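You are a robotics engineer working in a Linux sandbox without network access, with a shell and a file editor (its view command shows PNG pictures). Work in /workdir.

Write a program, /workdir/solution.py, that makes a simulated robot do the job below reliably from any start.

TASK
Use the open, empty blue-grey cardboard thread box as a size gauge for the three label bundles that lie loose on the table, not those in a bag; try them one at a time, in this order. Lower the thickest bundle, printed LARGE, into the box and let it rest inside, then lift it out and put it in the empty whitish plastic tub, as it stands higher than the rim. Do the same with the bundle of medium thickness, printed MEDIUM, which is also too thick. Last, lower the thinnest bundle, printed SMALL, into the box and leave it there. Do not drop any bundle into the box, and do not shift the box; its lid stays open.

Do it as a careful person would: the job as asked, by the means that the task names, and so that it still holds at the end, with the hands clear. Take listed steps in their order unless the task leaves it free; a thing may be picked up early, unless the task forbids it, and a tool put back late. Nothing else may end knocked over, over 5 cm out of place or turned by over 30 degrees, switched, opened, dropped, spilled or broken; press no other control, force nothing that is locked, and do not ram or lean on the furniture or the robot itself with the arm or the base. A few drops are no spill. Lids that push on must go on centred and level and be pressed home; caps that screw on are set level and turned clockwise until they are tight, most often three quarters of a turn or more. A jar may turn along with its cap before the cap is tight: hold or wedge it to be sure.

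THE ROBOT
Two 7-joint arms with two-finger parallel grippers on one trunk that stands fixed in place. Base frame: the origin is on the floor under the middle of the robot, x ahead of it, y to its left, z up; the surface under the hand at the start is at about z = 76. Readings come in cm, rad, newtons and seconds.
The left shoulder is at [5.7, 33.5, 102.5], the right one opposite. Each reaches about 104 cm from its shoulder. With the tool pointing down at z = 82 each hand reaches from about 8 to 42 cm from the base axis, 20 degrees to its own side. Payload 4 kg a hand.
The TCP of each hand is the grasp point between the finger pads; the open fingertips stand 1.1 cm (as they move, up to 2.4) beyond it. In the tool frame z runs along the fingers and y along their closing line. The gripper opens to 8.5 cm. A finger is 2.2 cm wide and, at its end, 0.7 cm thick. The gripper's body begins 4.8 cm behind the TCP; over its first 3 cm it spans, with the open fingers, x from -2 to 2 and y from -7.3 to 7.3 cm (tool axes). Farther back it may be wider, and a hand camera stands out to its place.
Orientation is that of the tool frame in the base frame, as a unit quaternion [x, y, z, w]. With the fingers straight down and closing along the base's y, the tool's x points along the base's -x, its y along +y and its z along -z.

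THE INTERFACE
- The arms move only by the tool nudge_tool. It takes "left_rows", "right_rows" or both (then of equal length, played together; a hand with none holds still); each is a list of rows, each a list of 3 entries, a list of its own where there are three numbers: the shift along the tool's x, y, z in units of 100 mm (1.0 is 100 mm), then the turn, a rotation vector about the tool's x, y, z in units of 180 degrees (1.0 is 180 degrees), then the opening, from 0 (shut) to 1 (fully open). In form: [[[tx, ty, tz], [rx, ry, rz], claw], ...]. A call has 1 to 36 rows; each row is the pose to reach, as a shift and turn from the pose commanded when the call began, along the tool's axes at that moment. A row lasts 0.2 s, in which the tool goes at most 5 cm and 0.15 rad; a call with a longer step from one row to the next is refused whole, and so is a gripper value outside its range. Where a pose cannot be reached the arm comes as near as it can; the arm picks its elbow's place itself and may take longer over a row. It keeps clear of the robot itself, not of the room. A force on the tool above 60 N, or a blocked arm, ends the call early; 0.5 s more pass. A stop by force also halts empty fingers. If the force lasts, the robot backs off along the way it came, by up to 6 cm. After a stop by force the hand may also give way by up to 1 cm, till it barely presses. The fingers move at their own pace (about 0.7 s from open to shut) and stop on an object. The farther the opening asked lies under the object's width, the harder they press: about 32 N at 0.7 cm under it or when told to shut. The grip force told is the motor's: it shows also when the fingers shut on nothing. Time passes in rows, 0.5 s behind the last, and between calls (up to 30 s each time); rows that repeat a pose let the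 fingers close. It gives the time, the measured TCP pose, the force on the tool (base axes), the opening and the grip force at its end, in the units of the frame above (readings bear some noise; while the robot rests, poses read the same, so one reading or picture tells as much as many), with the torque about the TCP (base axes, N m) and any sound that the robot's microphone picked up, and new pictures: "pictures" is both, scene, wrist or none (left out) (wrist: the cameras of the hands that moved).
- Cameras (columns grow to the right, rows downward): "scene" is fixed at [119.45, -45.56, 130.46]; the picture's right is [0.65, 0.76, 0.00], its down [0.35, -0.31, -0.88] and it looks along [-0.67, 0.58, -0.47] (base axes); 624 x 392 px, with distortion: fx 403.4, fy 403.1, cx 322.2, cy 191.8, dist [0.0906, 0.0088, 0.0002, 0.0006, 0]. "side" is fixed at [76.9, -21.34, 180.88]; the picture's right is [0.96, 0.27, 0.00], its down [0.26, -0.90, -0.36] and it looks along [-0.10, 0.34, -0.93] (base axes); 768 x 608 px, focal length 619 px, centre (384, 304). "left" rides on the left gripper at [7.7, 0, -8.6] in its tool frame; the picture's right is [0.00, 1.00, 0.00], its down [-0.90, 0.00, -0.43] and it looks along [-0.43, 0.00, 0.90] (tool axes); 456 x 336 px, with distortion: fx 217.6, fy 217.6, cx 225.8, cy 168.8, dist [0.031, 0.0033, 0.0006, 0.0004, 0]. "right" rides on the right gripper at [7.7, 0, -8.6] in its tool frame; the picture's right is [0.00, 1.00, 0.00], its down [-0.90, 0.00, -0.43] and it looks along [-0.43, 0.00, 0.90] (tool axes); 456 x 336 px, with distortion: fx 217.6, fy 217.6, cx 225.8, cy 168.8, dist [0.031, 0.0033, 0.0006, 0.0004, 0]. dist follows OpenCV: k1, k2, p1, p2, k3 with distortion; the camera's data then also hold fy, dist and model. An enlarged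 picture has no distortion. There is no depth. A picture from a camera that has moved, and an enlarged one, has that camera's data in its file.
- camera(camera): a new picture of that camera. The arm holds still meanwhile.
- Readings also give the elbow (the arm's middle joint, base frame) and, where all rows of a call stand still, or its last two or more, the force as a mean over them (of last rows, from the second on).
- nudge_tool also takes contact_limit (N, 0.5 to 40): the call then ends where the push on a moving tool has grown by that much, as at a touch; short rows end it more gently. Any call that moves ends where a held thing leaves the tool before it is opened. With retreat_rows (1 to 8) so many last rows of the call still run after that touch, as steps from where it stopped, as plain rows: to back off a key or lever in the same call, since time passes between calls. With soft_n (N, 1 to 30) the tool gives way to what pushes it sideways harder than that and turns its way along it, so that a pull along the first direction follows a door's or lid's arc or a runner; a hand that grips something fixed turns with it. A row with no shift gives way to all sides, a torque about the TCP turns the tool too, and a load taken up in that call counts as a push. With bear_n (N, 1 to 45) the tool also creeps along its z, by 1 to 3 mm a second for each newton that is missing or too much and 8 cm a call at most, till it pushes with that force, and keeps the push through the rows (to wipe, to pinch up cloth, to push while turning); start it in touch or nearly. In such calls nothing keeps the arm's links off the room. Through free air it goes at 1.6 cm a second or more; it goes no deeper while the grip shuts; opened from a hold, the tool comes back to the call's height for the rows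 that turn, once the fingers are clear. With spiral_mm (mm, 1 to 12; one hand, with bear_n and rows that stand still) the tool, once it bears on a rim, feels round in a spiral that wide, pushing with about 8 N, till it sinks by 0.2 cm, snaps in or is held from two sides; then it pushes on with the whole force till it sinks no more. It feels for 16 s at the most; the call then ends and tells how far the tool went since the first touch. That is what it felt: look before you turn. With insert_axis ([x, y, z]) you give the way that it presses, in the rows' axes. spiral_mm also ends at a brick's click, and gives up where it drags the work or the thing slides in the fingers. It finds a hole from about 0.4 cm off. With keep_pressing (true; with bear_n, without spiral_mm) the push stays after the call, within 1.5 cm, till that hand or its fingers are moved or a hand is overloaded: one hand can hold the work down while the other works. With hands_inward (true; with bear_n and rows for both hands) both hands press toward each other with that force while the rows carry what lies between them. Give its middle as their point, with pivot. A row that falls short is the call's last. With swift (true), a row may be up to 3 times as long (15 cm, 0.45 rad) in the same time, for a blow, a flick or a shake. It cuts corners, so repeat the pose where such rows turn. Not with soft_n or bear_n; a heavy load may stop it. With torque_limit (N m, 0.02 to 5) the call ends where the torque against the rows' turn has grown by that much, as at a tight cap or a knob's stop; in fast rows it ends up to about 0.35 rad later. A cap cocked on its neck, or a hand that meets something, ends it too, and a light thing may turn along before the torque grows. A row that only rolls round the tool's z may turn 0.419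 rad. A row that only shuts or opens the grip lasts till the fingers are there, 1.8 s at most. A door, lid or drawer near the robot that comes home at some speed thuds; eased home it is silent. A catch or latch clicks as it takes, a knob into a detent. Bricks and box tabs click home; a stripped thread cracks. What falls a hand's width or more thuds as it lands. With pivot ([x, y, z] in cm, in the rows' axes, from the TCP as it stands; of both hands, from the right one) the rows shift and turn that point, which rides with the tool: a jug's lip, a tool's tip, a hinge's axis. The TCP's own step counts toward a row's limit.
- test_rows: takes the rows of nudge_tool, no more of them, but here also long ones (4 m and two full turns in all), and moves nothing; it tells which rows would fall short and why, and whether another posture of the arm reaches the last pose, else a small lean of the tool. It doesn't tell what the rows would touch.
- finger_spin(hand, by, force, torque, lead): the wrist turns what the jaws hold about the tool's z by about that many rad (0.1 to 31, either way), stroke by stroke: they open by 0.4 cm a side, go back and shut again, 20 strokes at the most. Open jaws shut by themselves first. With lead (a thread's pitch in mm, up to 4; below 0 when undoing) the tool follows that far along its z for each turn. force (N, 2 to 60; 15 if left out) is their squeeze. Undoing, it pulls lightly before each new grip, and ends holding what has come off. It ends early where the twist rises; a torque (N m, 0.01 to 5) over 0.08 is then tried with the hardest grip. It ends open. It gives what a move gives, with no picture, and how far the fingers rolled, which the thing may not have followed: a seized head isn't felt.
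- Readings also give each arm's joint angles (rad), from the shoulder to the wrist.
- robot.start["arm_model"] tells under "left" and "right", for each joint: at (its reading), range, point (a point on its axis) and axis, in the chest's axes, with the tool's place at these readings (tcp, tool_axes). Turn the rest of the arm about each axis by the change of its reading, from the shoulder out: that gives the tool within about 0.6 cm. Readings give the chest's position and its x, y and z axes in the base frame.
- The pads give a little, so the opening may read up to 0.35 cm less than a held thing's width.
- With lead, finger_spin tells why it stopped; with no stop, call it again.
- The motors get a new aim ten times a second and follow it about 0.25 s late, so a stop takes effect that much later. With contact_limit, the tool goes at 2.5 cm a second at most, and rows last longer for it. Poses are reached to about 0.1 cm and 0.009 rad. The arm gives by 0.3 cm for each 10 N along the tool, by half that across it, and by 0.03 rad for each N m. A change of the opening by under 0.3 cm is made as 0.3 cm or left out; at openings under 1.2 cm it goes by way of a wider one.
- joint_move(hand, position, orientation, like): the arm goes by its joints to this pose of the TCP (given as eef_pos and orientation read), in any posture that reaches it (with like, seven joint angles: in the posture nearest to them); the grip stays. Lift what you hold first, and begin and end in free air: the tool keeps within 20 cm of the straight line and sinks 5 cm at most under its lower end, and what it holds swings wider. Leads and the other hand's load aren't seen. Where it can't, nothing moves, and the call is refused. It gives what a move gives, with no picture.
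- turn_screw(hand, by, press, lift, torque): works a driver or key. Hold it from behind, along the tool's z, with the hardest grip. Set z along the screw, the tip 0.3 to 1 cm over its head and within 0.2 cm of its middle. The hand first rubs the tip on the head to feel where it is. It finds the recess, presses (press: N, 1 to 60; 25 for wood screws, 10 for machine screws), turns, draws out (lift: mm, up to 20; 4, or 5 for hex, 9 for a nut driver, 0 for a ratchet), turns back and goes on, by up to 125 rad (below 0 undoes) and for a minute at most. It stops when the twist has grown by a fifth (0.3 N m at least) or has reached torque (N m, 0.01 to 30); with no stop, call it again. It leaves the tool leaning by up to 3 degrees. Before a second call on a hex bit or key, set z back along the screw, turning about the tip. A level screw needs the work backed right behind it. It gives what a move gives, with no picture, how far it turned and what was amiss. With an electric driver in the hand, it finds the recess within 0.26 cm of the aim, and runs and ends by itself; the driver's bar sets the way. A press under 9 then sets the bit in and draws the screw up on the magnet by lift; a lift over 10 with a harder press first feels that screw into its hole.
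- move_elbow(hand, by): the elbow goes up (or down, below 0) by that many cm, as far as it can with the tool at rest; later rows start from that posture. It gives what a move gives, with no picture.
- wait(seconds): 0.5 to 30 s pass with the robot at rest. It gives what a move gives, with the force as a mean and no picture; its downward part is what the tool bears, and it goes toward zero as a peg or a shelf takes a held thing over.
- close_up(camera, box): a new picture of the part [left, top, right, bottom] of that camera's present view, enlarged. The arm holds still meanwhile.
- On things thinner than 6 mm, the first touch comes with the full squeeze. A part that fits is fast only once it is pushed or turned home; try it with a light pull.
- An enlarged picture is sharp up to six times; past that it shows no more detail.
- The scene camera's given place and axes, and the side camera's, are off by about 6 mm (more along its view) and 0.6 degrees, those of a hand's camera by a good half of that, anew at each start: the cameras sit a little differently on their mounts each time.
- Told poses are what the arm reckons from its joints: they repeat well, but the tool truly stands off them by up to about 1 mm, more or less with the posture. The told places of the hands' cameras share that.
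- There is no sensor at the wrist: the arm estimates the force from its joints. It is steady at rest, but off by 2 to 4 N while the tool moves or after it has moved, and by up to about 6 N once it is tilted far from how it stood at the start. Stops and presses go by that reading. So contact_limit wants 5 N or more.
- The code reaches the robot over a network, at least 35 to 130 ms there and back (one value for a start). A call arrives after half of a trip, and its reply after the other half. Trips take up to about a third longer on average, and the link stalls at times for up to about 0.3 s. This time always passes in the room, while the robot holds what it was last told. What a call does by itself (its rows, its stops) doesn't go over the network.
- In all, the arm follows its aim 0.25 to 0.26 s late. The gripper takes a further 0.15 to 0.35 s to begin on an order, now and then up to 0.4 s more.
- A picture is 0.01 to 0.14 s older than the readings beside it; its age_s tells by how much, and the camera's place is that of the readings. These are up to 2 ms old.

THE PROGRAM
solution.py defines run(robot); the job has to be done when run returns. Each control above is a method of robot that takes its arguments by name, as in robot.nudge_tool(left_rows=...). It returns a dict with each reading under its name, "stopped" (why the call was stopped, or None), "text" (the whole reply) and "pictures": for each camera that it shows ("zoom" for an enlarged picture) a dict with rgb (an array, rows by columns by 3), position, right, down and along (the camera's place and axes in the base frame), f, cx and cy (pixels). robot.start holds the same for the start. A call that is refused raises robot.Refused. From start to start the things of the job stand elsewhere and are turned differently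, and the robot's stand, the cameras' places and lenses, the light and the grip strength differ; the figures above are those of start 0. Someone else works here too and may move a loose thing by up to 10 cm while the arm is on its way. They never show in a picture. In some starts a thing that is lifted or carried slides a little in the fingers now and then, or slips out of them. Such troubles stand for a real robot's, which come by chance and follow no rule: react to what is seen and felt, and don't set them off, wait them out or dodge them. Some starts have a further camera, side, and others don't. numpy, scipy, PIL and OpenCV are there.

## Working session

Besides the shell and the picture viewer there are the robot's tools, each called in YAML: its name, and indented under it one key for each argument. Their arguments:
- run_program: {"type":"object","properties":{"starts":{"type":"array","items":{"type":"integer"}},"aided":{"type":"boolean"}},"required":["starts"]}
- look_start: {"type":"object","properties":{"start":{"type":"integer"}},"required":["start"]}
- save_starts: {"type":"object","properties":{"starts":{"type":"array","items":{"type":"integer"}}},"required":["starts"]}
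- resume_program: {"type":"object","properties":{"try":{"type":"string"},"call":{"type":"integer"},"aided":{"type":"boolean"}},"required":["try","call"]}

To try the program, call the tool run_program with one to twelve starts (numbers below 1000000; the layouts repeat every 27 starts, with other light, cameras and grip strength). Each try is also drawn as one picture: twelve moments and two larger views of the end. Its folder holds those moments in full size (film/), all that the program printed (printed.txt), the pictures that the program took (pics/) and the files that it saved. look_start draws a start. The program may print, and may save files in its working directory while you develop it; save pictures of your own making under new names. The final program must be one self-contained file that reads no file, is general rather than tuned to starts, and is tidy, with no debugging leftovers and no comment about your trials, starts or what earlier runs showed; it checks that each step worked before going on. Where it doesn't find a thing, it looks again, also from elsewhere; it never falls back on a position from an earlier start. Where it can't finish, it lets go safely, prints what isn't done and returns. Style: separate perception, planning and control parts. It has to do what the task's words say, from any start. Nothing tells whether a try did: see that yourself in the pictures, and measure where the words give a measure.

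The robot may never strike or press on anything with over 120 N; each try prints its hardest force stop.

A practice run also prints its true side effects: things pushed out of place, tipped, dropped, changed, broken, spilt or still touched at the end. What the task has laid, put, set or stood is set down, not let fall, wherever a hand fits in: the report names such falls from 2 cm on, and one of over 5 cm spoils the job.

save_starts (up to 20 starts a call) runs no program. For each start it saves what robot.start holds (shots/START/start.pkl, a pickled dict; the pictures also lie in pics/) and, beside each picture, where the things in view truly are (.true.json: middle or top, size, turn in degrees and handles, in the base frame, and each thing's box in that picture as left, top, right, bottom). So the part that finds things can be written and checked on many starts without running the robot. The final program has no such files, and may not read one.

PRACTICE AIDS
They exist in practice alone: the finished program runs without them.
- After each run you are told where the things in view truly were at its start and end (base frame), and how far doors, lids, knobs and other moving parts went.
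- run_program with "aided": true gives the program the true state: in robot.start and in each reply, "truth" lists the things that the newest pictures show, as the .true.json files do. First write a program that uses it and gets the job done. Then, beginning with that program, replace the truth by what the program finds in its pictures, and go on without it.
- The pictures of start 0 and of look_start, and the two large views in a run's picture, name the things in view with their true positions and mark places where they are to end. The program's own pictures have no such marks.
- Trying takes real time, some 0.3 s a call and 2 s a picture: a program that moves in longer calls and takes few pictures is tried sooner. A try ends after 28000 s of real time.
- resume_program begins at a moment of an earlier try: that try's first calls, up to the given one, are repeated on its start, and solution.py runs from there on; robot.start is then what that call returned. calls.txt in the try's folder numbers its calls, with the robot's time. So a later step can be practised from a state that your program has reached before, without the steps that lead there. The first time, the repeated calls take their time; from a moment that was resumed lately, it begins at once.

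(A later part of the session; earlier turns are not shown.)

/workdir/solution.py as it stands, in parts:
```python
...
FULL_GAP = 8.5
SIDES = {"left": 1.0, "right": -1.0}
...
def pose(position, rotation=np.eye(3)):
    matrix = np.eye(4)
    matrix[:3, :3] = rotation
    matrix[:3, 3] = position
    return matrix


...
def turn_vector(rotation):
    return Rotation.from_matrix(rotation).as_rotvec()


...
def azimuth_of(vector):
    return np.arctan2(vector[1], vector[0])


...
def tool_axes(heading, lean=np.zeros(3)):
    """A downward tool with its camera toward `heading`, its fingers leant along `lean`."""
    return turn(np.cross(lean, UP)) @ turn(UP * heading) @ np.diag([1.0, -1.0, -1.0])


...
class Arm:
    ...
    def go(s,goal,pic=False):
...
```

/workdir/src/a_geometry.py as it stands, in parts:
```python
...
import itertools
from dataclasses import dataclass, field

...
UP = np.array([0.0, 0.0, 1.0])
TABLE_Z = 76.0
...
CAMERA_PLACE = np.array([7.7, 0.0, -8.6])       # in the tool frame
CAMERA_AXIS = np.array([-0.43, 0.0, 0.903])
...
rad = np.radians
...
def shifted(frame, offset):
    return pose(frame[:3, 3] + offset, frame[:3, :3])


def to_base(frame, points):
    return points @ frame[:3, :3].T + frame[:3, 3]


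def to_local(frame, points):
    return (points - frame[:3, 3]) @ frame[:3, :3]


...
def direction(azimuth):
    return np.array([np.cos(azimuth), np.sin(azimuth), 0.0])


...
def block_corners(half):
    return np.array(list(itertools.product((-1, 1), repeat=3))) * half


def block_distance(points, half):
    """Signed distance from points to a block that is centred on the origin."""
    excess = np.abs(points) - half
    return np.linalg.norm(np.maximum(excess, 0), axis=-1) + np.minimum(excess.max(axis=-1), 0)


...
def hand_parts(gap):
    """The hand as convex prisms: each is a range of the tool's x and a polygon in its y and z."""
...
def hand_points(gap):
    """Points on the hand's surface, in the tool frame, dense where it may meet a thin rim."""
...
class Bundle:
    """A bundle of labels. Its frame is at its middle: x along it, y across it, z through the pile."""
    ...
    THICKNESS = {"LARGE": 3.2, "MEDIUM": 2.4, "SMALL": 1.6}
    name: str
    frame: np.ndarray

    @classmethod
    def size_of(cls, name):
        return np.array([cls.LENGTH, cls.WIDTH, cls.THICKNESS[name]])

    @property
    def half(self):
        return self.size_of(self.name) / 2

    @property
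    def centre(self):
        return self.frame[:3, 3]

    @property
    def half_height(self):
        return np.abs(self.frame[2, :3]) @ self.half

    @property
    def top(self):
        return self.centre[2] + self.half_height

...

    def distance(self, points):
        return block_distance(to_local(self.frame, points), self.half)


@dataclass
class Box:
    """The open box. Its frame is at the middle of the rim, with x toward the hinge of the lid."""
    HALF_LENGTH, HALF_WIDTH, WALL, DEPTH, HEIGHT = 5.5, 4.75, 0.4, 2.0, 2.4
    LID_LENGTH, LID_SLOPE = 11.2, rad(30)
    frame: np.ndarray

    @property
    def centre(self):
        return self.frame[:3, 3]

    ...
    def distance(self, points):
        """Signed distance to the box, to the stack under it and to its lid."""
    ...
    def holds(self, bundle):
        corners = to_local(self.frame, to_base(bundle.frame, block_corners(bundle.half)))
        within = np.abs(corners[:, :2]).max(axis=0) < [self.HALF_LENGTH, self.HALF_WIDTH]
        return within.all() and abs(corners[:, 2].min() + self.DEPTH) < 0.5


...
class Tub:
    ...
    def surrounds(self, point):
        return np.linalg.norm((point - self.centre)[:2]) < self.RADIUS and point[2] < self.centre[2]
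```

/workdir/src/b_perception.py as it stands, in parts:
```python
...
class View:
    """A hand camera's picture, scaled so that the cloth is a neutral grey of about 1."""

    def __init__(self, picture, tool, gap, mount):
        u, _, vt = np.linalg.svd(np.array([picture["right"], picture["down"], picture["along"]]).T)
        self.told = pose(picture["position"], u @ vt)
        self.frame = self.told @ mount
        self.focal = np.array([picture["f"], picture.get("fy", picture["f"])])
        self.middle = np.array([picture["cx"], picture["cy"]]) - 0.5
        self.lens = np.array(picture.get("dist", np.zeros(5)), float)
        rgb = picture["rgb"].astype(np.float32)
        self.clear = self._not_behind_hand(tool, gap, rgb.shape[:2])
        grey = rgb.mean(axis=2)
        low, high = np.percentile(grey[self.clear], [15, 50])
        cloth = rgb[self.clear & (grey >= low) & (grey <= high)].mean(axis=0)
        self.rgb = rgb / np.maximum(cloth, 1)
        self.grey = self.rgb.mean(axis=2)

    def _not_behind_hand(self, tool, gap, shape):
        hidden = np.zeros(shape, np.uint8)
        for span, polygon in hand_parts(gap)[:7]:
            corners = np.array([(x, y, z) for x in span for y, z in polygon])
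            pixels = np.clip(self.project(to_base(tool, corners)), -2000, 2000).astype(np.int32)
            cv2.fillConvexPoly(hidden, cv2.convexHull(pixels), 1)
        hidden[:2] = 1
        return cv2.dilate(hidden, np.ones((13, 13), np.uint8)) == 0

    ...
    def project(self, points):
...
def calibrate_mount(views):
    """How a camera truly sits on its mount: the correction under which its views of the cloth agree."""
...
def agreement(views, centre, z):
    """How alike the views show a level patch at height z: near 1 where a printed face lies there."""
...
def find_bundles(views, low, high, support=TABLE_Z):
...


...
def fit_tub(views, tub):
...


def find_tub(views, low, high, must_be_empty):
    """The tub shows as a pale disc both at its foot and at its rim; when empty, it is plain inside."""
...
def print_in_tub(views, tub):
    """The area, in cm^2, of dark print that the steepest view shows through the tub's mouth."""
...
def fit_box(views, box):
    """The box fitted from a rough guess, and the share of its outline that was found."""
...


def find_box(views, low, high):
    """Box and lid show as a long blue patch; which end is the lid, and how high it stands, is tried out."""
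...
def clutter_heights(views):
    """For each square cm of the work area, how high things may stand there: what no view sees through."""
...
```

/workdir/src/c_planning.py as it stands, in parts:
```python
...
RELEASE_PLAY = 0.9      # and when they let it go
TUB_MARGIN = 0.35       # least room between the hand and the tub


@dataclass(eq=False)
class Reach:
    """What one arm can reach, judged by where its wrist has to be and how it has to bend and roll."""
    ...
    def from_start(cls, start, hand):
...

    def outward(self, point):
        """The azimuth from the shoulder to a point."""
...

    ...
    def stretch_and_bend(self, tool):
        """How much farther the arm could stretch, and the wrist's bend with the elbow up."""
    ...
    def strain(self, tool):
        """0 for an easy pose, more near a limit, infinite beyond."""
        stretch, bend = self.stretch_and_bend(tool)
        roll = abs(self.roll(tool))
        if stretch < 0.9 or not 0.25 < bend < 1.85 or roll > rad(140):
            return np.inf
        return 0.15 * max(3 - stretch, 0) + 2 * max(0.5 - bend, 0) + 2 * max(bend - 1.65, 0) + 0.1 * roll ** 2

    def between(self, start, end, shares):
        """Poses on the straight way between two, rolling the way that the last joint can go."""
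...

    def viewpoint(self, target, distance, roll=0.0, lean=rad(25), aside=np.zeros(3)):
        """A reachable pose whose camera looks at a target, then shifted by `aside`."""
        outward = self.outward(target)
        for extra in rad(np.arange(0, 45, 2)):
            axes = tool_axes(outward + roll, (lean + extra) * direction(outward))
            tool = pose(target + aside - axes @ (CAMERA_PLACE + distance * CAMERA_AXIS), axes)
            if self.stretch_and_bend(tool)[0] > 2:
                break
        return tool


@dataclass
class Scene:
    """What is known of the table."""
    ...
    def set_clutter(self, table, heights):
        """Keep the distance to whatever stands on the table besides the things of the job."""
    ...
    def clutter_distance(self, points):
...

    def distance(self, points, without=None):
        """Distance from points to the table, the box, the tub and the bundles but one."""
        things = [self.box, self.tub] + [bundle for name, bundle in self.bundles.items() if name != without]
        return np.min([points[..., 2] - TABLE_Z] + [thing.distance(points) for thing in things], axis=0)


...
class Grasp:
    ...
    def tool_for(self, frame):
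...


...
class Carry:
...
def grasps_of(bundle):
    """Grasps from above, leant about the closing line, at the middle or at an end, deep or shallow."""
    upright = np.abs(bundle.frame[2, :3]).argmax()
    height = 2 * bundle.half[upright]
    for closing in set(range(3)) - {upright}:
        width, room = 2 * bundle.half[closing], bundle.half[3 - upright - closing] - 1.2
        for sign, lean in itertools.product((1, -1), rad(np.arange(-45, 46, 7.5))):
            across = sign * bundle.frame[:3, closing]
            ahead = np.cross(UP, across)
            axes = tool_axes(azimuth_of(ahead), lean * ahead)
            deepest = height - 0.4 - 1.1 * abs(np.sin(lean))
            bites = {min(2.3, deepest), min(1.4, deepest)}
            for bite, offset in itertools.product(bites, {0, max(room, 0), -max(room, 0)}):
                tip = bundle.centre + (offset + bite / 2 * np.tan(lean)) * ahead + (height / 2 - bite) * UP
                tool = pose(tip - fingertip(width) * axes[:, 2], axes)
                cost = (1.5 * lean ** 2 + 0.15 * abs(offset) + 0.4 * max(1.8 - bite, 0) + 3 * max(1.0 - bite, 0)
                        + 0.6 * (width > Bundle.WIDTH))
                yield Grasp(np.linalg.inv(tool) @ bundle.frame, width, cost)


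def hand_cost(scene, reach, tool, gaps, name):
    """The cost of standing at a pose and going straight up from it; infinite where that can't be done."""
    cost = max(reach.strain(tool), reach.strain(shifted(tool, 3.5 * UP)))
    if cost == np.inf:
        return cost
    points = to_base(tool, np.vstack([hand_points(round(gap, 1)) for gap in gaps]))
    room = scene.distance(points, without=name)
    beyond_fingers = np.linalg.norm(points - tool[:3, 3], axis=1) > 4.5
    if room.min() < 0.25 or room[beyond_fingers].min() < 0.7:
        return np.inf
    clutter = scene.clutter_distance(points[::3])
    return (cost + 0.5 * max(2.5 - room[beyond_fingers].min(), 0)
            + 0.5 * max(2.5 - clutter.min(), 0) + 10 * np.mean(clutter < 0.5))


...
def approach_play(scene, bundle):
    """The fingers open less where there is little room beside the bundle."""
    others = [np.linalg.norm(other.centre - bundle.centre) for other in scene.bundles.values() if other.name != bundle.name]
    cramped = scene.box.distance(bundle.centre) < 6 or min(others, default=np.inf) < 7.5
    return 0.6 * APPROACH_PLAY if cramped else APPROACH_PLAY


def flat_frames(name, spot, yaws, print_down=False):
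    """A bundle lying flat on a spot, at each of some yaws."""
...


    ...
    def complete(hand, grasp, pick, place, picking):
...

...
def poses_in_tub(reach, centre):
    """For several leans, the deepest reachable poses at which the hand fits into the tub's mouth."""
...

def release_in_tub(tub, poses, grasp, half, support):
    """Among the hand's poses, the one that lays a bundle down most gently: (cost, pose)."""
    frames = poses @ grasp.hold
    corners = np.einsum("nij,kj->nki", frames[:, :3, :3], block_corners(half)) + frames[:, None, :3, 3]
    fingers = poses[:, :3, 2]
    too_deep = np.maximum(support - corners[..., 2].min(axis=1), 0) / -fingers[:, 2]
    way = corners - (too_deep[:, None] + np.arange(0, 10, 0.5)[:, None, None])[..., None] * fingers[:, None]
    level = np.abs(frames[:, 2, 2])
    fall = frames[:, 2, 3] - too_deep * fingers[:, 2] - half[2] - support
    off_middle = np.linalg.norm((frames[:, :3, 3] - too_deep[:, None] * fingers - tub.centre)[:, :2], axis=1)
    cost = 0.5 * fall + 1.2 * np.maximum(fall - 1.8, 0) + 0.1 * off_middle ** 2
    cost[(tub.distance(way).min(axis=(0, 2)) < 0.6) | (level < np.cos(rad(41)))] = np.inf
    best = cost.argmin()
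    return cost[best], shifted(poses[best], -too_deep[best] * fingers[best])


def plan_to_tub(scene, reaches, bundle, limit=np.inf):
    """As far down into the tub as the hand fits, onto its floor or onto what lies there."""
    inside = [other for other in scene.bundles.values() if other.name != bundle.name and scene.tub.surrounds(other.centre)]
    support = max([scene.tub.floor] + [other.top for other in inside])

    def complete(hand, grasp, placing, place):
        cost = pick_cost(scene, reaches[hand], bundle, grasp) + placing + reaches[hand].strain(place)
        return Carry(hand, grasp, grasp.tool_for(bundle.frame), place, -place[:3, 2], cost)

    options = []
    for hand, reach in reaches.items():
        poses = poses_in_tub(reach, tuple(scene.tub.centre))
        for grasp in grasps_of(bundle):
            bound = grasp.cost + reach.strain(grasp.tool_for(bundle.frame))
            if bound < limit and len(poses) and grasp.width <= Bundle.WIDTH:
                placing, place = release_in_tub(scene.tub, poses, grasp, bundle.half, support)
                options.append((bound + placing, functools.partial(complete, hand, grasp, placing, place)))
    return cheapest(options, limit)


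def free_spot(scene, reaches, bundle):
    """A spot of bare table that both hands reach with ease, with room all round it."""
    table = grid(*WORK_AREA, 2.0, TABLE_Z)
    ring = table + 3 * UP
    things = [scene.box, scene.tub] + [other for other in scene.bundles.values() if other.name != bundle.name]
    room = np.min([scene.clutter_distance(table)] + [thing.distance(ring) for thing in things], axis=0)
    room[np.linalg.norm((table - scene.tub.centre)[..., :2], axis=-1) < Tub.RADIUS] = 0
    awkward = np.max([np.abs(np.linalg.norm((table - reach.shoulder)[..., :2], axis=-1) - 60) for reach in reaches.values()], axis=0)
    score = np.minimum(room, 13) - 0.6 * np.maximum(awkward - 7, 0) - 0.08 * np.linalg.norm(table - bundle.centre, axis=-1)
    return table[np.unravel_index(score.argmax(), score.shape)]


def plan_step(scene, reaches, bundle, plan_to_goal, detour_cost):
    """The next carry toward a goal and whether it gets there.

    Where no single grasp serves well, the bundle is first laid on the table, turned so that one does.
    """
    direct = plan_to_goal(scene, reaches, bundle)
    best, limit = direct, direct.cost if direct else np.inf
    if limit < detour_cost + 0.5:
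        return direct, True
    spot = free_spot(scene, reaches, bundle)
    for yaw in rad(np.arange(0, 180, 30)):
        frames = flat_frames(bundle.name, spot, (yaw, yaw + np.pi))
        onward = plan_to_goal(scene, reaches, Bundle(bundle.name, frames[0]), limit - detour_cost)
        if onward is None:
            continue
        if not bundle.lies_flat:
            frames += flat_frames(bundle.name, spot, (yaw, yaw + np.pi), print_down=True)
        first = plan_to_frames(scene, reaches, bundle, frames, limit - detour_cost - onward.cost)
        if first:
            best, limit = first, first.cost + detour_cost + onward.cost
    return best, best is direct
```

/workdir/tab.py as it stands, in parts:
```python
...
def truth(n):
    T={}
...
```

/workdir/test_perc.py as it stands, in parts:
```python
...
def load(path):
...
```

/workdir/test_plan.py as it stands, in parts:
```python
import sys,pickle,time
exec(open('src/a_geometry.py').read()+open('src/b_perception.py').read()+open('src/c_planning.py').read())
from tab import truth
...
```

View /workdir/shots/12/pics/000_scene.png

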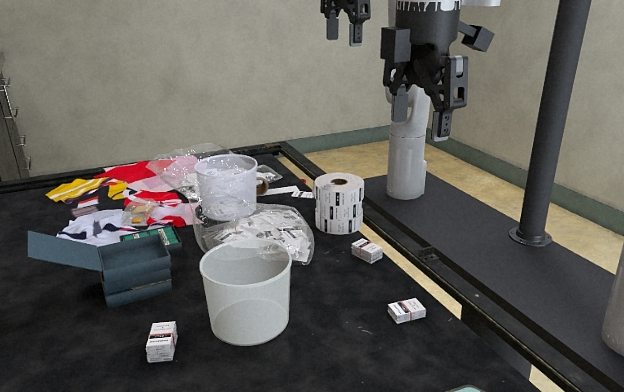

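```bash
cd /workdir; python3 - <<'E'
import re
p='src/a_geometry.py'; s=open(p).read()
s=s.replace("from dataclasses import dataclass, field","from dataclasses import dataclass")
s=s.replace('''    @property
    def half_height(self):
        return np.abs(self.frame[2, :3]) @ self.half

    @property
    def top(self):
        return self.centre[2] + self.half_height
''','''    @property
    def corners(self):
        return to_base(self.frame, block_corners(self.half))

    @property
    def top(self):
        return self.corners[:, 2].max()
''')
s=s.replace('''    def distance(self, points):
        return block_distance(to_local(self.frame, points), self.half)

''','''    def distance(self, points):
        return block_distance(to_local(self.frame, points), self.half)

    def framed_like(self, other):
        """The same bundle, with the one of its four equivalent frames that is nearest to another's."""
        flips = [np.diag(signs) for signs in ((1, 1, 1, 1), (-1, -1, 1, 1), (-1, 1, -1, 1), (1, -1, -1, 1))]
        return Bundle(self.name, max((self.frame @ flip for flip in flips), key=lambda f: np.trace(f.T @ other.frame)))

    def offset_from(self, other):
        """How far its corners are, at most, from those of another."""
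        return np.linalg.norm(self.framed_like(other).corners - other.corners, axis=1).max()

''')
s=s.replace("corners = to_local(self.frame, to_base(bundle.frame, block_corners(bundle.half)))","corners = to_local(self.frame, bundle.corners)")
open(p,'w').write(s)

p='src/b_perception.py'; s=open(p).read()
s=s.replace('''    def __init__(self, picture, tool, gap, mount):''','''    def __init__(self, picture, mount, hiders):
        """`hiders` are the corner points of the convex things that ride in front of the camera."""''')
s=s.replace("self.clear = self._not_behind_hand(tool, gap, rgb.shape[:2])","self.clear = self._not_behind(hiders, rgb.shape[:2])")
s=s.replace('''    def _not_behind_hand(self, tool, gap, shape):
        hidden = np.zeros(shape, np.uint8)
        for span, polygon in hand_parts(gap)[:7]:
            corners = np.array([(x, y, z) for x in span for y, z in polygon])
            pixels = np.clip(self.project(to_base(tool, corners)), -2000, 2000).astype(np.int32)
''','''    def _not_behind(self, hiders, shape):
        hidden = np.zeros(shape, np.uint8)
        for corners in hiders:
            pixels = np.clip(self.project(corners), -2000, 2000).astype(np.int32)
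''')
open(p,'w').write(s)

p='src/c_planning.py'; s=open(p).read()
s=s.replace('''        if stretch < 0.9 or not 0.25 < bend < 1.85 or roll > rad(140):
            return np.inf
        return 0.15 * max(3 - stretch, 0) + 2 * max(0.5 - bend, 0) + 2 * max(bend - 1.65, 0) + 0.1 * roll ** 2
''','''        if stretch < 0.4 or not 0.25 < bend < 1.85 or roll > rad(140):
            return np.inf
        return (0.15 * max(3 - stretch, 0) + 3 * max(1 - stretch, 0)
                + 2 * max(0.5 - bend, 0) + 2 * max(bend - 1.65, 0) + 0.1 * roll ** 2)

    def raised(self, tool, z):
        """The pose over another at height z, drawn toward the shoulder where the arm is too short."""
        tool = shifted(tool, max(z - tool[2, 3], 0) * UP)
        lack = max(0.8 - self.stretch_and_bend(tool)[0], 0)
        return shifted(tool, -1.1 * lack * direction(self.outward(tool[:3, 3])))
''')
s=s.replace('''    beyond_fingers = np.linalg.norm(points - tool[:3, 3], axis=1) > 4.5
    if room.min() < 0.25 or room[beyond_fingers].min() < 0.7:
        return np.inf
    clutter = scene.clutter_distance(points[::3])
    return (cost + 0.5 * max(2.5 - room[beyond_fingers].min(), 0)
            + 0.5 * max(2.5 - clutter.min(), 0) + 10 * np.mean(clutter < 0.5))
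''','''    if room.min() < 0.25:
        return np.inf
    body_room = room[np.linalg.norm(points - tool[:3, 3], axis=1) > 4.5].min()
    clutter = scene.clutter_distance(points[::3])
    return (cost + 0.5 * max(2.5 - body_room, 0) + 6 * max(0.9 - body_room, 0)
            + 0.5 * max(2.5 - clutter.min(), 0) + 10 * np.mean(clutter < 0.5))
''')
s=s.replace("rad(np.arange(-45, 46, 7.5))","rad(np.arange(-22.5, 46, 7.5))")
s+='''

def plan_route(scene, reach, start, goal, points, without):
    """Up, across and down: the lowest such way on which `points` of the tool frame pass clear of all things."""
    for z in np.arange(min(start[2, 3], goal[2, 3]), TABLE_Z + 32, 1.5):
        ends = reach.raised(start, z), reach.raised(goal, z)
        swept = np.array([to_base(tool, points) for tool in reach.between(*ends, np.linspace(0, 1, 30))])
        if min(scene.distance(swept, without).min(), scene.clutter_distance(swept).min()) > ROUTE_MARGIN:
            break
    return [*ends, goal]
'''
s=s.replace("TUB_MARGIN = 0.35       # least room between the hand and the tub\n","TUB_MARGIN = 0.35       # least room between the hand and the tub\nROUTE_MARGIN = 3.0      # and between a travelling hand or its load and anything\n")
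open(p,'w').write(s)
E
grep -n "half_height" src/*; python3 test_plan.py 12 3 15 18
```

```text
12  | L: l+7L> r+7; r+8 t0 p7 fall1.5 low1.2; | M: r+8; r+7 t5 p2 fall0.1 low0.0; | S: r+8; 3s
3  | L: r+15; r+15> l+7 t35 p27 fall3.7 low2.5; | M: r+15; r+15> l+0 t40 p40 fall1.9 low0.3; | S: r+15; 2s
15  | L: r+7; r+8> l+0 t15 p15 fall1.6 low1.0; | M: l+38; r+7> l+15 t15 p0 fall0.0 low0.0; | S: r+8; 2s
18  | L: l+0> r+7; r+7> l+0 t0 p0 fall1.5 low1.5; | M: l+37; l+30 t15 p15 fall0.7 low0.0; | S: r+7; 2s
```

```bash
cd /workdir; python3 - <<'E'
p='src/c_planning.py'; s=open(p).read()
old=s[s.index("    def viewpoint("):s.index("@dataclass\nclass Scene")]
new='''    def viewpoint(self, target, distance, roll=0.0, lean=rad(25), aside=np.zeros(3)):
        """A pose whose camera looks at a target, shifted by `aside`, and leant otherwise if the arm needs it."""
        outward = self.outward(target)
        options = []
        for extra in rad(np.arange(-24, 41, 2)):
            axes = tool_axes(outward + roll, (lean + extra) * direction(outward))
            tool = pose(target + aside - axes @ (CAMERA_PLACE + distance * CAMERA_AXIS), axes)
            options.append((min(self.strain(tool), 100) + abs(extra), tool))
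        return min(options, key=lambda option: option[0])[1]


'''
s=s.replace(old,new)
old=s[s.index("def plan_to_tub("):s.index("    def complete(hand, grasp, placing, place):")]
new='''def plan_to_tub(scene, reaches, bundle, limit=np.inf):
    """As far down into the tub as the hand fits, onto its floor or onto what lies there."""
'''
s=s.replace(old,new)
s=s.replace("placing, place = release_in_tub(scene.tub, poses, grasp, bundle.half, support)","placing, place = release_in_tub(scene, poses, grasp, bundle.name)")
s=s.replace('''def release_in_tub(tub, poses, grasp, half, support):
    """Among the hand's poses, the one that lays a bundle down most gently: (cost, pose)."""
''','''def release_in_tub(scene, poses, grasp, name):
    """Among the hand's poses, the one that lays a bundle down most gently: (cost, pose)."""
    tub, half, support = scene.tub, Bundle.size_of(name) / 2, scene.level_in_tub(without=name)
''')
s=s.replace('''    def distance(self, points, without=None):
        """Distance from points to the table, the box, the tub and the bundles but one."""
        things = [self.box, self.tub] + [bundle for name, bundle in self.bundles.items() if name != without]
        return np.min([points[..., 2] - TABLE_Z] + [thing.distance(points) for thing in things], axis=0)
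''','''    def other_bundles(self, without):
        return [bundle for name, bundle in self.bundles.items() if name != without]

    def distance(self, points, without=None):
        """Distance from points to the table, the box, the tub and the bundles but one."""
        things = [self.box, self.tub] + self.other_bundles(without)
        return np.min([points[..., 2] - TABLE_Z] + [thing.distance(points) for thing in things], axis=0)

    def level_in_tub(self, without):
        """The height of the tub's floor, or of what lies on it."""
        tops = [other.top for other in self.other_bundles(without) if self.tub.surrounds(other.centre)]
        return max(tops, default=self.tub.floor)
''')
s=s.replace("for other in scene.bundles.values() if other.name != bundle.name]\n    cramped","for other in scene.other_bundles(bundle.name)]\n    cramped")
s=s.replace("[other for other in scene.bundles.values() if other.name != bundle.name]\n    room","scene.other_bundles(bundle.name)\n    room")
open(p,'w').write(s)
E
cat > src/d_control.py <<'E'


# ======================================================================================
# Control: moving an arm, feeling for a touch, gripping and taking pictures
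# ======================================================================================

class Setback(Exception):
    """A step went wrong, and may be tried again after a new look."""


class Unfinished(Exception):
    """The job can't be carried on."""


class Arm:
    """One arm with its gripper and its camera."""
    MAX_ROWS = 36
    SQUEEZE = 1.0           # how far under a bundle's width the fingers are told to go
    TOUCH = 6.0             # N

    def __init__(self, robot, hand):
        self.robot, self.hand = robot, hand
        self.reach = Reach.from_start(robot.start, hand)
        self.readings = robot.start
        self.opening = FULL_GAP
        self.mount = np.eye(4)
        self.load = None    # the bundle in the fingers, in the tool frame

    @property
    def tool(self):
        rotation = Rotation.from_quat(self.readings[f"{self.hand}_orientation"])
        return pose(self.readings[f"{self.hand}_eef_pos"], rotation.as_matrix())

    @property
    def gap(self):
        return float(np.clip(self.readings[f"{self.hand}_finger_gap"], 0, FULL_GAP))

    @property
    def carried(self):
        return Bundle(self.load.name, self.tool @ self.load.frame)

    @property
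    def points(self):
        """Points on the hand and on its load, in the tool frame."""
        points = hand_points(round(self.gap, 1))[::4]
        return np.vstack([points, self.load.corners]) if self.load else points

    def play(self, poses, **options):
        """Go through poses, one in a row; tells whether the arm was stopped on the way."""
        tool = self.tool
        rows = [[(to_local(tool, step[:3, 3]) / 10).tolist(),
                 (turn_vector(tool[:3, :3].T @ step[:3, :3]) / np.pi).tolist(),
                 self.opening / FULL_GAP] for step in poses]
        self.readings = self.robot.nudge_tool(**{f"{self.hand}_rows": rows}, **options)
        if self.load and self.gap < self.opening + 0.35 * self.SQUEEZE:
            name, self.load = self.load.name, None
            raise Setback(f"{name} has slipped out of the fingers")
        return bool(self.readings["stopped"])

    def move(self, goal):
        """Go straight to a pose through free air, easing in and out."""
        stride, swing = (3.0, 0.11) if self.load else (4.4, 0.135)
        way = self.reach.between(self.tool, goal, np.linspace(0, 1, 11))
        pace = max(max(np.linalg.norm(b[:3, 3] - a[:3, 3]) / stride,
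                       np.linalg.norm(turn_vector(a[:3, :3].T @ b[:3, :3])) / swing) for a, b in zip(way, way[1:]))
        count = int(np.ceil(15 * pace)) + 1
        if count > self.MAX_ROWS:
            self.move(way[5])
            self.move(goal)
        elif pace > 0.003:
            shares = np.linspace(0, 1, count + 1)[1:]
            if self.play(self.reach.between(self.tool, goal, shares ** 2 * (3 - 2 * shares))):
                raise Setback(f"the {self.hand} arm was stopped: {self.readings['stopped']}")

    def feel(self, goal, creep=0.0):
        """Go straight to a nearby pose, the last `creep` cm very slowly; tells whether a touch ended it."""
        for _ in range(4):
            length = np.linalg.norm(goal[:3, 3] - self.tool[:3, 3])
            slow = np.arange(0, min(creep, length), 0.1)
            to_go = np.concatenate([slow, np.arange(0.1 * len(slow), length + 0.01, 0.35)])[::-1]
            shares = 1 - to_go[:self.MAX_ROWS] / max(length, 0.01)
            if self.play(self.reach.between(self.tool, goal, shares), contact_limit=self.TOUCH):
                return True
            if len(to_go) <= self.MAX_ROWS:
                break
        return False

    def set_opening(self, opening):
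        self.load, self.opening = None, min(opening, FULL_GAP)
        self.play([self.tool])

    def grip(self, name, grasp):
        """Shut the fingers on a bundle, and check by their gap that they have it."""
        self.set_opening(grasp.width - self.SQUEEZE)
        if abs(self.gap - grasp.width) > 0.45:
            raise Setback(f"the fingers stopped at {self.gap:.1f} cm, not on {name}")
        self.load = Bundle(name, grasp.hold)

    def look(self):
        hiders = [np.array([(x, y, z) for x in span for y, z in polygon]) for span, polygon in hand_parts(self.gap)[:7]]
        if self.load:
            hiders.append(to_base(self.load.frame, block_corners(self.load.half + 0.5)))
        picture = self.robot.camera(camera=self.hand)["pictures"][self.hand]
        return View(picture, self.mount, [to_base(self.tool, corners) for corners in hiders])
E
cat > src/e_task.py <<'E'


# ======================================================================================
# The job
# ======================================================================================

# Looks over the table: x, y toward the arm's own side, distance, roll and lean (in degrees)
SURVEY = [(54, 0, 40, -85, 0), (42, 10, 45, 0, 25), (66, 18, 45, 0, 25), (86, 14, 42, 0, 25), (54, 10, 40, 75, 0)]
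SURVEY_SHIFTS = [(0, 0), (-6, -9), (6, 10)]
CLOSE = 27.0            # the camera's distance for a close look
HOVER = 5.0             # height over a pick or a place at which the hand waits and looks
REST = 2.0              # s that a bundle rests in the box
ATTEMPTS = 12


class Job:
    def __init__(self, robot):
        self.robot = robot
        self.arms = {hand: Arm(robot, hand) for hand in SIDES}
        self.reaches = {hand: arm.reach for hand, arm in self.arms.items()}
        self.scene = None
        self.last_look = None, None, []     # the hand, the bundle's name and the views of the last close look
        self.to_do = [(name, place) for name in Bundle.THICKNESS for place in ("box", "tub")][:-1]

    # ---- Getting about ----

    def travel(self, arm, goal):
        way = [goal]
        if self.scene:
            way = plan_route(self.scene, arm.reach, arm.tool, goal, arm.points, arm.load and arm.load.name)
        for waypoint in way:
            arm.move(waypoint)

    def park(self, arm):
        side = arm.reach.side
        spot = np.array([42, side * 42, TABLE_Z + 36])
        if np.linalg.norm(arm.tool[:3, 3] - spot) > 2:
            self.travel(arm, pose(spot, tool_axes(arm.reach.outward(spot) - side * rad(60))))

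    def use(self, hand):
        """An arm, once the other is out of its way."""
        for arm in self.arms.values():
            if arm.hand != hand:
                self.park(arm)
        return self.arms[hand]

    def handiest(self, point):
        return min(self.reaches, key=lambda hand: abs(np.linalg.norm(point - self.reaches[hand].shoulder) - 62))

    # ---- Looking ----

    def look_at(self, arm, target, distance=CLOSE):
        """Views of a spot from its two sides."""
        sideways = np.cross(UP, direction(arm.reach.outward(target))) * distance / 3.5
        viewpoints = [arm.reach.viewpoint(target, distance, aside=side * sideways) for side in (1, -1)]
        views = []
        for viewpoint in sorted(viewpoints, key=lambda tool: np.linalg.norm(tool - arm.tool)):
            self.travel(arm, viewpoint)
            views.append(arm.look())
        return views

    def look_over_table(self, shift):
        """Views of the whole work area by both hands; they also show how each camera sits on its mount."""
        views = []
        for hand in SIDES:
            arm, own = self.use(hand), []
            side = arm.reach.side
            for x, y, distance, roll, lean in SURVEY:
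                target = np.array([x + shift[0], side * (y + shift[1]), TABLE_Z])
                self.travel(arm, arm.reach.viewpoint(target, distance, side * rad(roll), rad(lean)))
                own.append(arm.look())
            arm.mount = calibrate_mount(own)
            views += own
        return views

    def survey(self):
        box, tub, bundles = None, None, {}
        for shift in SURVEY_SHIFTS:
            views = self.look_over_table(shift)
            box = box or find_box(views, *WORK_AREA)
            tub = tub or find_tub(views, *WORK_AREA, must_be_empty=True)
            bundles.update({bundle.name: bundle for bundle in find_bundles(views, *WORK_AREA)[::-1]})
            missing = [name for name in Bundle.THICKNESS if name not in bundles] + ["box"] * (not box) + ["tub"] * (not tub)
            if not missing:
                self.scene = Scene(box, tub, bundles)
                self.scene.set_clutter(*clutter_heights(views))
                self.locate_box(self.use(self.handiest(box.centre)))
                return
        raise Unfinished("not found: " + ", ".join(missing))

    def locate_box(self, arm):
        centre = self.scene.box.centre
        for distance in (CLOSE, 1.5 * CLOSE):
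            box = find_box(self.look_at(arm, centre, distance), centre[:2] - 24, centre[:2] + 24)
            if box:
                self.scene.box = box
                return
        raise Unfinished("the box isn't found again")

    def locate_tub(self, arm):
        centre = self.scene.tub.centre
        for distance in (CLOSE, 1.4 * CLOSE):
            tub = find_tub(self.look_at(arm, centre, distance), centre[:2] - 20, centre[:2] + 20, must_be_empty=False)
            if tub:
                self.scene.move_tub(tub)
                return
        raise Unfinished("the tub isn't found again")

    def spot_bundle(self, name, views, low, high):
        """Look for a bundle in the box and on the table; tells whether it was found."""
        box = self.scene.box
        found = []
        if np.all((low < box.centre[:2]) & (box.centre[:2] < high)):
            found += filter(box.holds, find_bundles(views, box.centre[:2] - 9, box.centre[:2] + 9, box.floor))
        found += find_bundles(views, low, high)
        self.scene.bundles.update({bundle.name: bundle for bundle in found[::-1]})
        return any(bundle.name == name for bundle in found)

    def locate_bundle(self, arm, name):
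        """Find a bundle from close by; where it is gone, look for it from farther off."""
        for shift in SURVEY_SHIFTS:
            centre = self.scene.bundles[name].centre
            views = self.look_at(self.use(arm.hand), centre)
            if self.spot_bundle(name, views, centre[:2] - 16, centre[:2] + 16):
                self.last_look = arm.hand, name, views
                return
            if not self.spot_bundle(name, self.look_at(arm, centre, 1.6 * CLOSE), centre[:2] - 28, centre[:2] + 28):
                self.spot_bundle(name, self.look_over_table(shift), *WORK_AREA)
        raise Unfinished(f"{name} isn't found again")

    # ---- Picking and placing ----

    def pick(self, arm, name, grasp):
        """Take a bundle where the last close look showed it, if it is still there."""
        bundle, views = self.scene.bundles[name], self.last_look[2]
        self.last_look = None, None, []
        tool = grasp.tool_for(bundle.frame)
        hover = arm.reach.raised(tool, tool[2, 3] + HOVER)
        arm.set_opening(grasp.width + approach_play(self.scene, bundle))
        self.travel(arm, hover)
        view = arm.look()
        if max(agreement([view, earlier], bundle.centre, bundle.top) for earlier in views) < 0.5:
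            raise Setback(f"{name} no longer lies where it was seen")
        if arm.feel(tool) and arm.tool[2, 3] > tool[2, 3] + 0.4:
            raise Setback(f"the fingers touched something over {name}")
        arm.grip(name, grasp)
        arm.move(hover)

    def let_go(self, arm, way_out):
        bundle = arm.carried
        self.scene.bundles[bundle.name] = bundle
        arm.set_opening(arm.gap + RELEASE_PLAY)
        arm.move(way_out)

    def set_down(self, arm, place):
        """Lower the load until it bears on what is under it, and let go."""
        hover = arm.tool
        if not arm.feel(shifted(place, -0.9 * UP), creep=1.8):
            raise Setback(f"nothing was felt under {arm.load.name}")
        if arm.tool[2, 3] > place[2, 3] + 1.5:
            raise Setback(f"{arm.load.name} touched something too early")
        self.let_go(arm, hover)

    def lay_on_table(self, arm, place):
        self.travel(arm, arm.reach.raised(place, place[2, 3] + HOVER))
        self.set_down(arm, place)

    def lay_in_box(self, arm, place):
        self.travel(arm, arm.reach.raised(place, place[2, 3] + HOVER))
        seen, share = fit_box([arm.look()], self.scene.box)
        if share < 0.4 or np.linalg.norm(seen.centre - self.scene.box.centre) > 1.2:
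            self.locate_box(arm)
            raise Setback("the box isn't where it was seen")
        self.set_down(arm, place)

    def lay_in_tub(self, arm, grasp):
        """Go in along the fingers as far as the hand fits or the load bears, and let go."""
        name = arm.load.name
        for _ in range(3):
            tub = self.scene.tub
            cost, place = release_in_tub(self.scene, poses_in_tub(arm.reach, tuple(tub.centre)), grasp, name)
            if cost == np.inf:
                break
            fingers = place[:3, 2]
            lowest = to_base(place, arm.points)[:, 2].min()
            entry = shifted(place, (tub.centre[2] + 2.5 - lowest) / fingers[2] * fingers)
            self.travel(arm, entry)
            seen = fit_tub([arm.look()], tub)
            if seen and np.linalg.norm(seen.centre - tub.centre) < 1.0:
                self.scene.move_tub(seen)
                entry, place = (shifted(tool, seen.centre - tub.centre) for tool in (entry, place))
                arm.move(entry)
                touched = arm.feel(place, creep=1.2)
                if touched and arm.carried.centre[2] > self.scene.level_in_tub(name) + 5.5:
                    arm.move(entry)
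                    continue
                self.let_go(arm, entry)
                return
            self.locate_tub(arm)
        raise Setback(f"{name} doesn't go into the tub as it is held")

    def make_free(self, arm):
        """After a setback: rise, and lay down on bare table whatever is still held."""
        if not arm.load:
            arm.set_opening(max(arm.opening, arm.gap) + Arm.SQUEEZE)
        arm.move(arm.reach.raised(arm.tool, arm.tool[2, 3] + HOVER))
        if arm.load:
            self.lay_on_table(arm, plan_to_free_spot(self.scene, self.reaches, arm.hand, arm.load))

    # ---- The steps of the job ----

    def bring(self, name, goal):
        """Carry a bundle into the box or the tub, by way of the table where the grasp has to change."""
        plan_to_goal = {"box": plan_to_box, "tub": plan_to_tub}[goal]
        detours = 0
        for _ in range(ATTEMPTS):
            bundle = self.scene.bundles[name]
            carry, final = plan_step(self.scene, self.reaches, bundle, plan_to_goal, 1.2 + 2 * detours)
            if carry is None:
                raise Unfinished(f"there is no way to take {name} to the {goal}")
            arm = self.use(carry.hand)
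            try:
                if self.last_look[:2] != (arm.hand, name):
                    self.locate_bundle(arm, name)
                    if self.scene.bundles[name].offset_from(bundle) > 0.5:
                        continue
                    self.scene.bundles[name] = self.scene.bundles[name].framed_like(bundle)
                self.pick(arm, name, carry.grasp)
                if not final:
                    detours += 1
                    self.lay_on_table(arm, carry.place)
                elif goal == "box":
                    self.lay_in_box(arm, carry.place)
                    if self.gauge(arm, name):
                        return
                else:
                    self.lay_in_tub(arm, carry.grasp)
                    if self.check_in_tub(arm, name):
                        return
            except Setback as setback:
                print(setback)
                self.make_free(arm)
        raise Unfinished(f"{name} didn't get into the {goal} in {ATTEMPTS} attempts")

    def gauge(self, arm, name):
        """Let a bundle rest in the box and measure it against the rim; tells whether it lies flat inside."""
        self.robot.wait(seconds=REST)
        self.locate_bundle(arm, name)
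        bundle, box = self.scene.bundles[name], self.scene.box
        if not (box.holds(bundle) and bundle.lies_flat):
            return False
        excess = bundle.top - box.centre[2]
        print(f"{name} rests in the box, its top {abs(excess):.1f} cm {'above' if excess > 0 else 'below'} the rim")
        return True

    def check_in_tub(self, arm, name):
        views = self.look_at(arm, self.scene.tub.centre, 22)
        tub = self.scene.tub
        spot = np.append(self.scene.bundles[name].centre[:2], self.scene.level_in_tub(name))
        self.scene.bundles[name] = Bundle(name, flat_frames(name, spot, [0])[0])
        print(f"{name} lies in the tub", print_in_tub(views, tub))
        return True

    def carry_out(self):
        self.survey()
        while self.to_do:
            self.bring(*self.to_do[0])
            self.to_do.pop(0)

    def clear_hands(self):
        for arm in self.arms.values():
            if arm.load:
                self.make_free(arm)
        for arm in self.arms.values():
            self.park(arm)


def run(robot):
    job = Job(robot)
    for part in (job.carry_out, job.clear_hands):
        try:
            part()
        except (Unfinished, Setback, robot.Refused) as trouble:
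            print("Stopped:", trouble)
    if job.to_do:
        print("Not done:", "; ".join(f"{name} into the {goal}" for name, goal in job.to_do))
    else:
        print("Done: LARGE and MEDIUM are in the tub, SMALL is in the box")
E
python3 - <<'E'
p='/workdir/src/c_planning.py'; s=open(p).read()
s=s.replace('''    def level_in_tub(self, without):''','''    def move_tub(self, tub):
        """Take note of the tub's new place; what lies in it has gone along."""
        for name, bundle in self.bundles.items():
            if self.tub.surrounds(bundle.centre):
                self.bundles[name] = Bundle(name, shifted(bundle.frame, tub.centre - self.tub.centre))
        self.tub = tub

    def level_in_tub(self, without):''')
s=s.replace('''def plan_step(''','''def plan_to_free_spot(scene, reaches, hand, load):
    """The tool's pose that lays a bundle, held as it is, on bare table."""
    reach = reaches[hand]
    spot = free_spot(scene, reaches, scene.bundles[load.name])
    places = []
    for roll, lean in itertools.product(rad(np.arange(-90, 91, 15)), rad(np.arange(-22.5, 46, 7.5))):
        heading = reach.outward(spot) + roll
        axes = tool_axes(heading, lean * direction(heading))
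        corners = load.corners @ axes.T
        place = pose(spot - np.append(corners.mean(axis=0)[:2], corners[:, 2].min()), axes)
        places.append((min(reach.strain(place), 100) + 2 * corners[:, 2].mean() - 2 * corners[:, 2].min(), place))
    return min(places, key=lambda option: option[0])[1]


def plan_step(''')
open(p,'w').write(s)
E
cat > src/z_debug.py <<'E'


# ---------------- development only ----------------
import pickle, time, traceback
_LOG = []
_trace = open("trace.txt", "w")
def _note(*a):
    print(*a, file=_trace, flush=True)
_look, _play, _run, _plan_step = Arm.look, Arm.play, run, plan_step
def _truth(reply):
    return [{k: t.get(k) for k in ("name", "centre", "size", "yaw")} for t in reply.get("truth", []) or []
            if t["name"].startswith(("bundle", "top thread", "spare"))]
class _Spy:
    def __init__(self, robot):
        self._r = robot; self.calls = 0
    def __getattr__(self, k):
        v = getattr(self._r, k)
        if k in ("camera", "nudge_tool", "wait"):
            def f(**kw):
                self.calls += 1
                self.last = v(**kw)
                return self.last
            return f
        return v
def _callers():
    return [f.name for f in traceback.extract_stack()[:-2] if f.name not in ("run", "<module>", "carry_out")][-4:]
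def look(self):
    view = _look(self)
    r = self.robot.last
    _LOG.append(dict(n=len(_LOG), call=self.robot.calls, tag=_callers(), hand=self.hand, pic=r["pictures"][self.hand], tool=self.tool, gap=self.gap,
                     mount=self.mount, load=self.load and (self.load.name, self.load.frame), truth=_truth(r)))
    _note(self.robot.calls, "look", len(_LOG) - 1, self.hand, [(t["name"].split()[-2], t["centre"], t["yaw"]) for t in _LOG[-1]["truth"]])
    return view
def play(self, poses, **o):
    try:
        return _play(self, poses, **o)
    finally:
        r = self.readings; t = self.tool; g = poses[-1]
        _note(self.robot.calls, "t%.0f" % r["time_s"], self.hand[0], "/".join(_callers()[-3:]), len(poses), np.round(t[:3, 3], 2),
              "err %.2f %.1f" % (np.linalg.norm(t[:3, 3] - g[:3, 3]), np.degrees(np.linalg.norm(turn_vector(t[:3, :3].T @ g[:3, :3])))),
              "gap", r[self.hand + "_finger_gap"], "F", r[self.hand + "_wrist_force"], r["stopped"] or "", r.get("sound") or "",
              *[l for l in r["text"].splitlines() if "sound" in l.lower() or "short" in l.lower()])
def plan_step(scene, reaches, bundle, goal, cost):
    t0 = time.process_time()
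    c, final = _plan_step(scene, reaches, bundle, goal, cost)
    _note("PLAN", bundle.name, goal.__name__, np.round(bundle.centre, 2), "yaw %.0f" % np.degrees(azimuth_of(bundle.frame[:3, 1])), bundle.lies_flat, final,
          c and (c.hand, "cost %.2f" % c.cost, c.grasp.width, "lean %.0f %.0f" % tuple(np.degrees(np.arcsin(x[2, 0])) for x in (c.pick, c.place)), np.round(c.place[:3, 3], 1)),
          "box", np.round(scene.box.centre, 2), "tub", np.round(scene.tub.centre, 2), "%.1fs" % (time.process_time() - t0))
    return c, final
Arm.look, Arm.play = look, play
def run(robot):
    try:
        _run(_Spy(robot))
    finally:
        pickle.dump(_LOG, open("log.pkl", "wb"))
E
cat > build.sh <<'E'
#!/bin/sh
cd /workdir
if [ "$1" = final ]; then cat src/[a-e]_*.py > solution.py; else cat src/[a-e]_*.py src/z_debug.py > solution.py; fi
python3 -m pyflakes solution.py 2>/dev/null; python3 -c "import ast;ast.parse(open('/workdir/solution.py').read())"; wc -l solution.py
E
chmod +x build.sh; ./build.sh
```

```text
1409 solution.py
```

run_program:
  starts: [0]
  aided: true

```text
start 0: the program crashed; ended at 119 s after 67 calls; force stops 0; side effects: none; picture: runs/008_start0/film.png
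truly, at the start (base frame, cm): bundle of 200 LARGE labels middle [71.9, 5.9, 77.6], turned -98.0 degrees; top thread box middle [81.6, -14.8, 82.4], turned -89.0 degrees; spare tub middle [81.1, 24.9, 81.9], turned 3.0 degrees; bundle of 150 MEDIUM labels middle [36.2, 3.1, 77.2], turned -80.0 degrees; bundle of 100 SMALL labels middle [43.3, 24.1, 76.8], turned -144.0 degrees; ribbon end of the tied rolls middle [37.5, -26.1, 83.7], its own corners [[42.2, -22.5, 82.7], [32.2, -24.4, 80.8], [31.7, -23.9, 84.2], [42.2, -22.5, 86.2]], 53% lying open; tied label rolls middle [36.7, -21.3, 81.6], turned -90.0 degrees; care label middle [52.5, -22.7, 79.5], its own corners [[55.3, -20.9, 79.4], [52.1, -19.4, 79.4], [49.7, -24.4, 79.6], [52.9, -25.9, 79.7]], 100% lying open; care label middle [49.9, -21.4, 78.5], its own corners [[47.2, -23.0, 77.5], [49.8, -24.7, 78.8], [52.7, -19.9, 79.4], [49.9, -18.2, 78.0]], 100% lying open; size label middle [49.8, -18.8, 78.3], its own corners [[51.2, -15.7, 78.3], [47.8, -16.4, 77.2], [48.5, -21.8, 78.6], [51.8, -21.1, 79.4]], 100% lying open; size label middle [49.4, -17.3, 78.1], its own corners [[46.5, -16.1, 77.1], [47.0, -19.5, 77.6], [52.3, -18.5, 79.0], [51.8, -15.1, 78.6]], 100% lying open; size label middle [52.7, -19.8, 78.7], its own corners [[55.7, -21.1, 78.9], [55.1, -17.6, 78.4], [49.7, -18.7, 78.1], [50.3, -22.0, 78.8]], 100% lying open; care label middle [52.5, -19.8, 78.6], its own corners [[51.4, -22.9, 78.9], [54.8, -22.1, 79.1], [53.7, -16.7, 78.2], [50.3, -17.5, 78.0]], 100% lying open; care label middle [49.3, -24.1, 78.1], its own corners [[46.8, -22.2, 77.1], [46.6, -25.7, 77.0], [51.8, -26.0, 79.1], [52.1, -22.5, 79.2]], 100% lying open; care label middle [49.9, -15.5, 77.9], its own corners [[49.2, -12.3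, 77.5], [46.9, -14.8, 76.8], [50.6, -18.7, 78.4], [52.9, -16.2, 79.0]], 100% lying open; care label middle [50.6, -14.6, 78.1], its own corners [[47.7, -16.1, 77.5], [50.5, -17.9, 78.4], [53.5, -13.2, 78.6], [50.7, -11.3, 77.8]], 100% lying open
truly, at the end (base frame, cm): bundle of 200 LARGE labels middle [62.0, 3.1, 77.6], turned -28.0 degrees; top thread box middle [81.6, -14.8, 82.4], turned -89.0 degrees; spare tub middle [81.1, 24.9, 81.9], turned 3.0 degrees; bundle of 150 MEDIUM labels middle [36.2, 3.1, 77.2], turned -80.0 degrees; bundle of 100 SMALL labels middle [43.3, 24.1, 76.8], turned -144.0 degrees; concrete weight middle [48.2, 41.1, 78.6], turned -90.0 degrees; care label middle [52.2, -13.4, 78.0], its own corners [[55.2, -12.2, 78.5], [52.5, -10.1, 77.8], [49.1, -14.5, 77.6], [51.8, -16.7, 78.3]], 100% lying open; care label middle [51.5, -11.9, 76.9], its own corners [[52.7, -14.8, 78.0], [54.7, -12.2, 76.8], [50.2, -8.9, 76.1], [48.2, -11.6, 77.0]], 100% lying open; batch card middle [44.0, 60.0, 76.0], turned -95.0 degrees; size label middle [51.8, -13.9, 78.2], its own corners [[48.9, -12.5, 77.3], [49.3, -16.0, 77.8], [54.7, -15.3, 79.0], [54.3, -11.8, 78.7]], 100% lying open; care label middle [50.6, -14.6, 78.1], its own corners [[47.7, -16.1, 77.5], [50.5, -17.9, 78.4], [53.5, -13.2, 78.6], [50.7, -11.3, 77.8]], 100% lying open; care label middle [49.6, -13.7, 77.4], its own corners [[52.6, -12.6, 78.1], [50.1, -10.4, 77.3], [46.5, -14.8, 76.7], [49.1, -17.0, 77.5]], 100% lying open; brand label middle [55.5, -14.8, 77.6], its own corners [[56.8, -17.8, 77.6], [58.7, -14.9, 77.1], [54.1, -11.7, 77.7], [52.2, -14.6, 78.1]], 100% lying open; care label middle [49.9, -15.5, 77.9], its own corners [[49.2, -12.3, 77.5], [46.9, -14.8, 76.8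], [50.6, -18.7, 78.4], [52.9, -16.2, 79.0]], 100% lying open; press stud middle [68.9, 32.2, 76.2], turned -90.0 degrees; bagged bundle of 100 care labels middle [53.0, -15.8, 76.8], turned -104.0 degrees
truly, parts that move: top thread box lid turns from 0 (shut) to 150 (open) degrees: 150 at the start, 150 to 150 on the way, 150 at the end; middle thread box lid turns from 0 (shut) to 150 (open) degrees: -0 at the start, -0 to -0 on the way, -0 at the end; bottom thread box lid turns from 0 (shut) to 150 (open) degrees: -0 at the start, -0 to -0 on the way, -0 at the end
the box isn't where it was seen
Traceback (most recent call last):
  File "solution.py", line 1407, in run
    _run(_Spy(robot))
    ~~~~^^^^^^^^^^^^^
  File "solution.py", line 1348, in run
    part()
    ~~~~^^
  File "solution.py", line 1333, in carry_out
    self.bring(*self.to_do[0])
    ~~~~~~~~~~^^^^^^^^^^^^^^^^
  File "solution.py", line 1290, in bring
    self.locate_bundle(arm, name)
    ~~~~~~~~~~~~~~~~~~^^^^^^^^^^^
  File "solution.py", line 1193, in locate_bundle
    if not self.spot_bundle(name, self.look_at(arm, centre, 1.6 * CLOSE), centre[:2] - 28, centre[:2] + 28):
                                  ~~~~~~~~~~~~^^^^^^^^^^^^^^^^^^^^^^^^^^
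  File "solution.py", line 1124, in look_at
    self.travel(arm, viewpoint)
    ~~~~~~~~~~~^^^^^^^^^^^^^^^^
  File "solution.py", line 1096, in travel
    way = plan_route(self.scene, arm.reach, arm.tool, goal, arm.points, arm.load and arm.load.name)
  File "solution.py", line 962, in plan_route
    return [*ends, goal]
             ^^^^
UnboundLocalError: cannot access local variable 'ends' where it is not associated with a value
```

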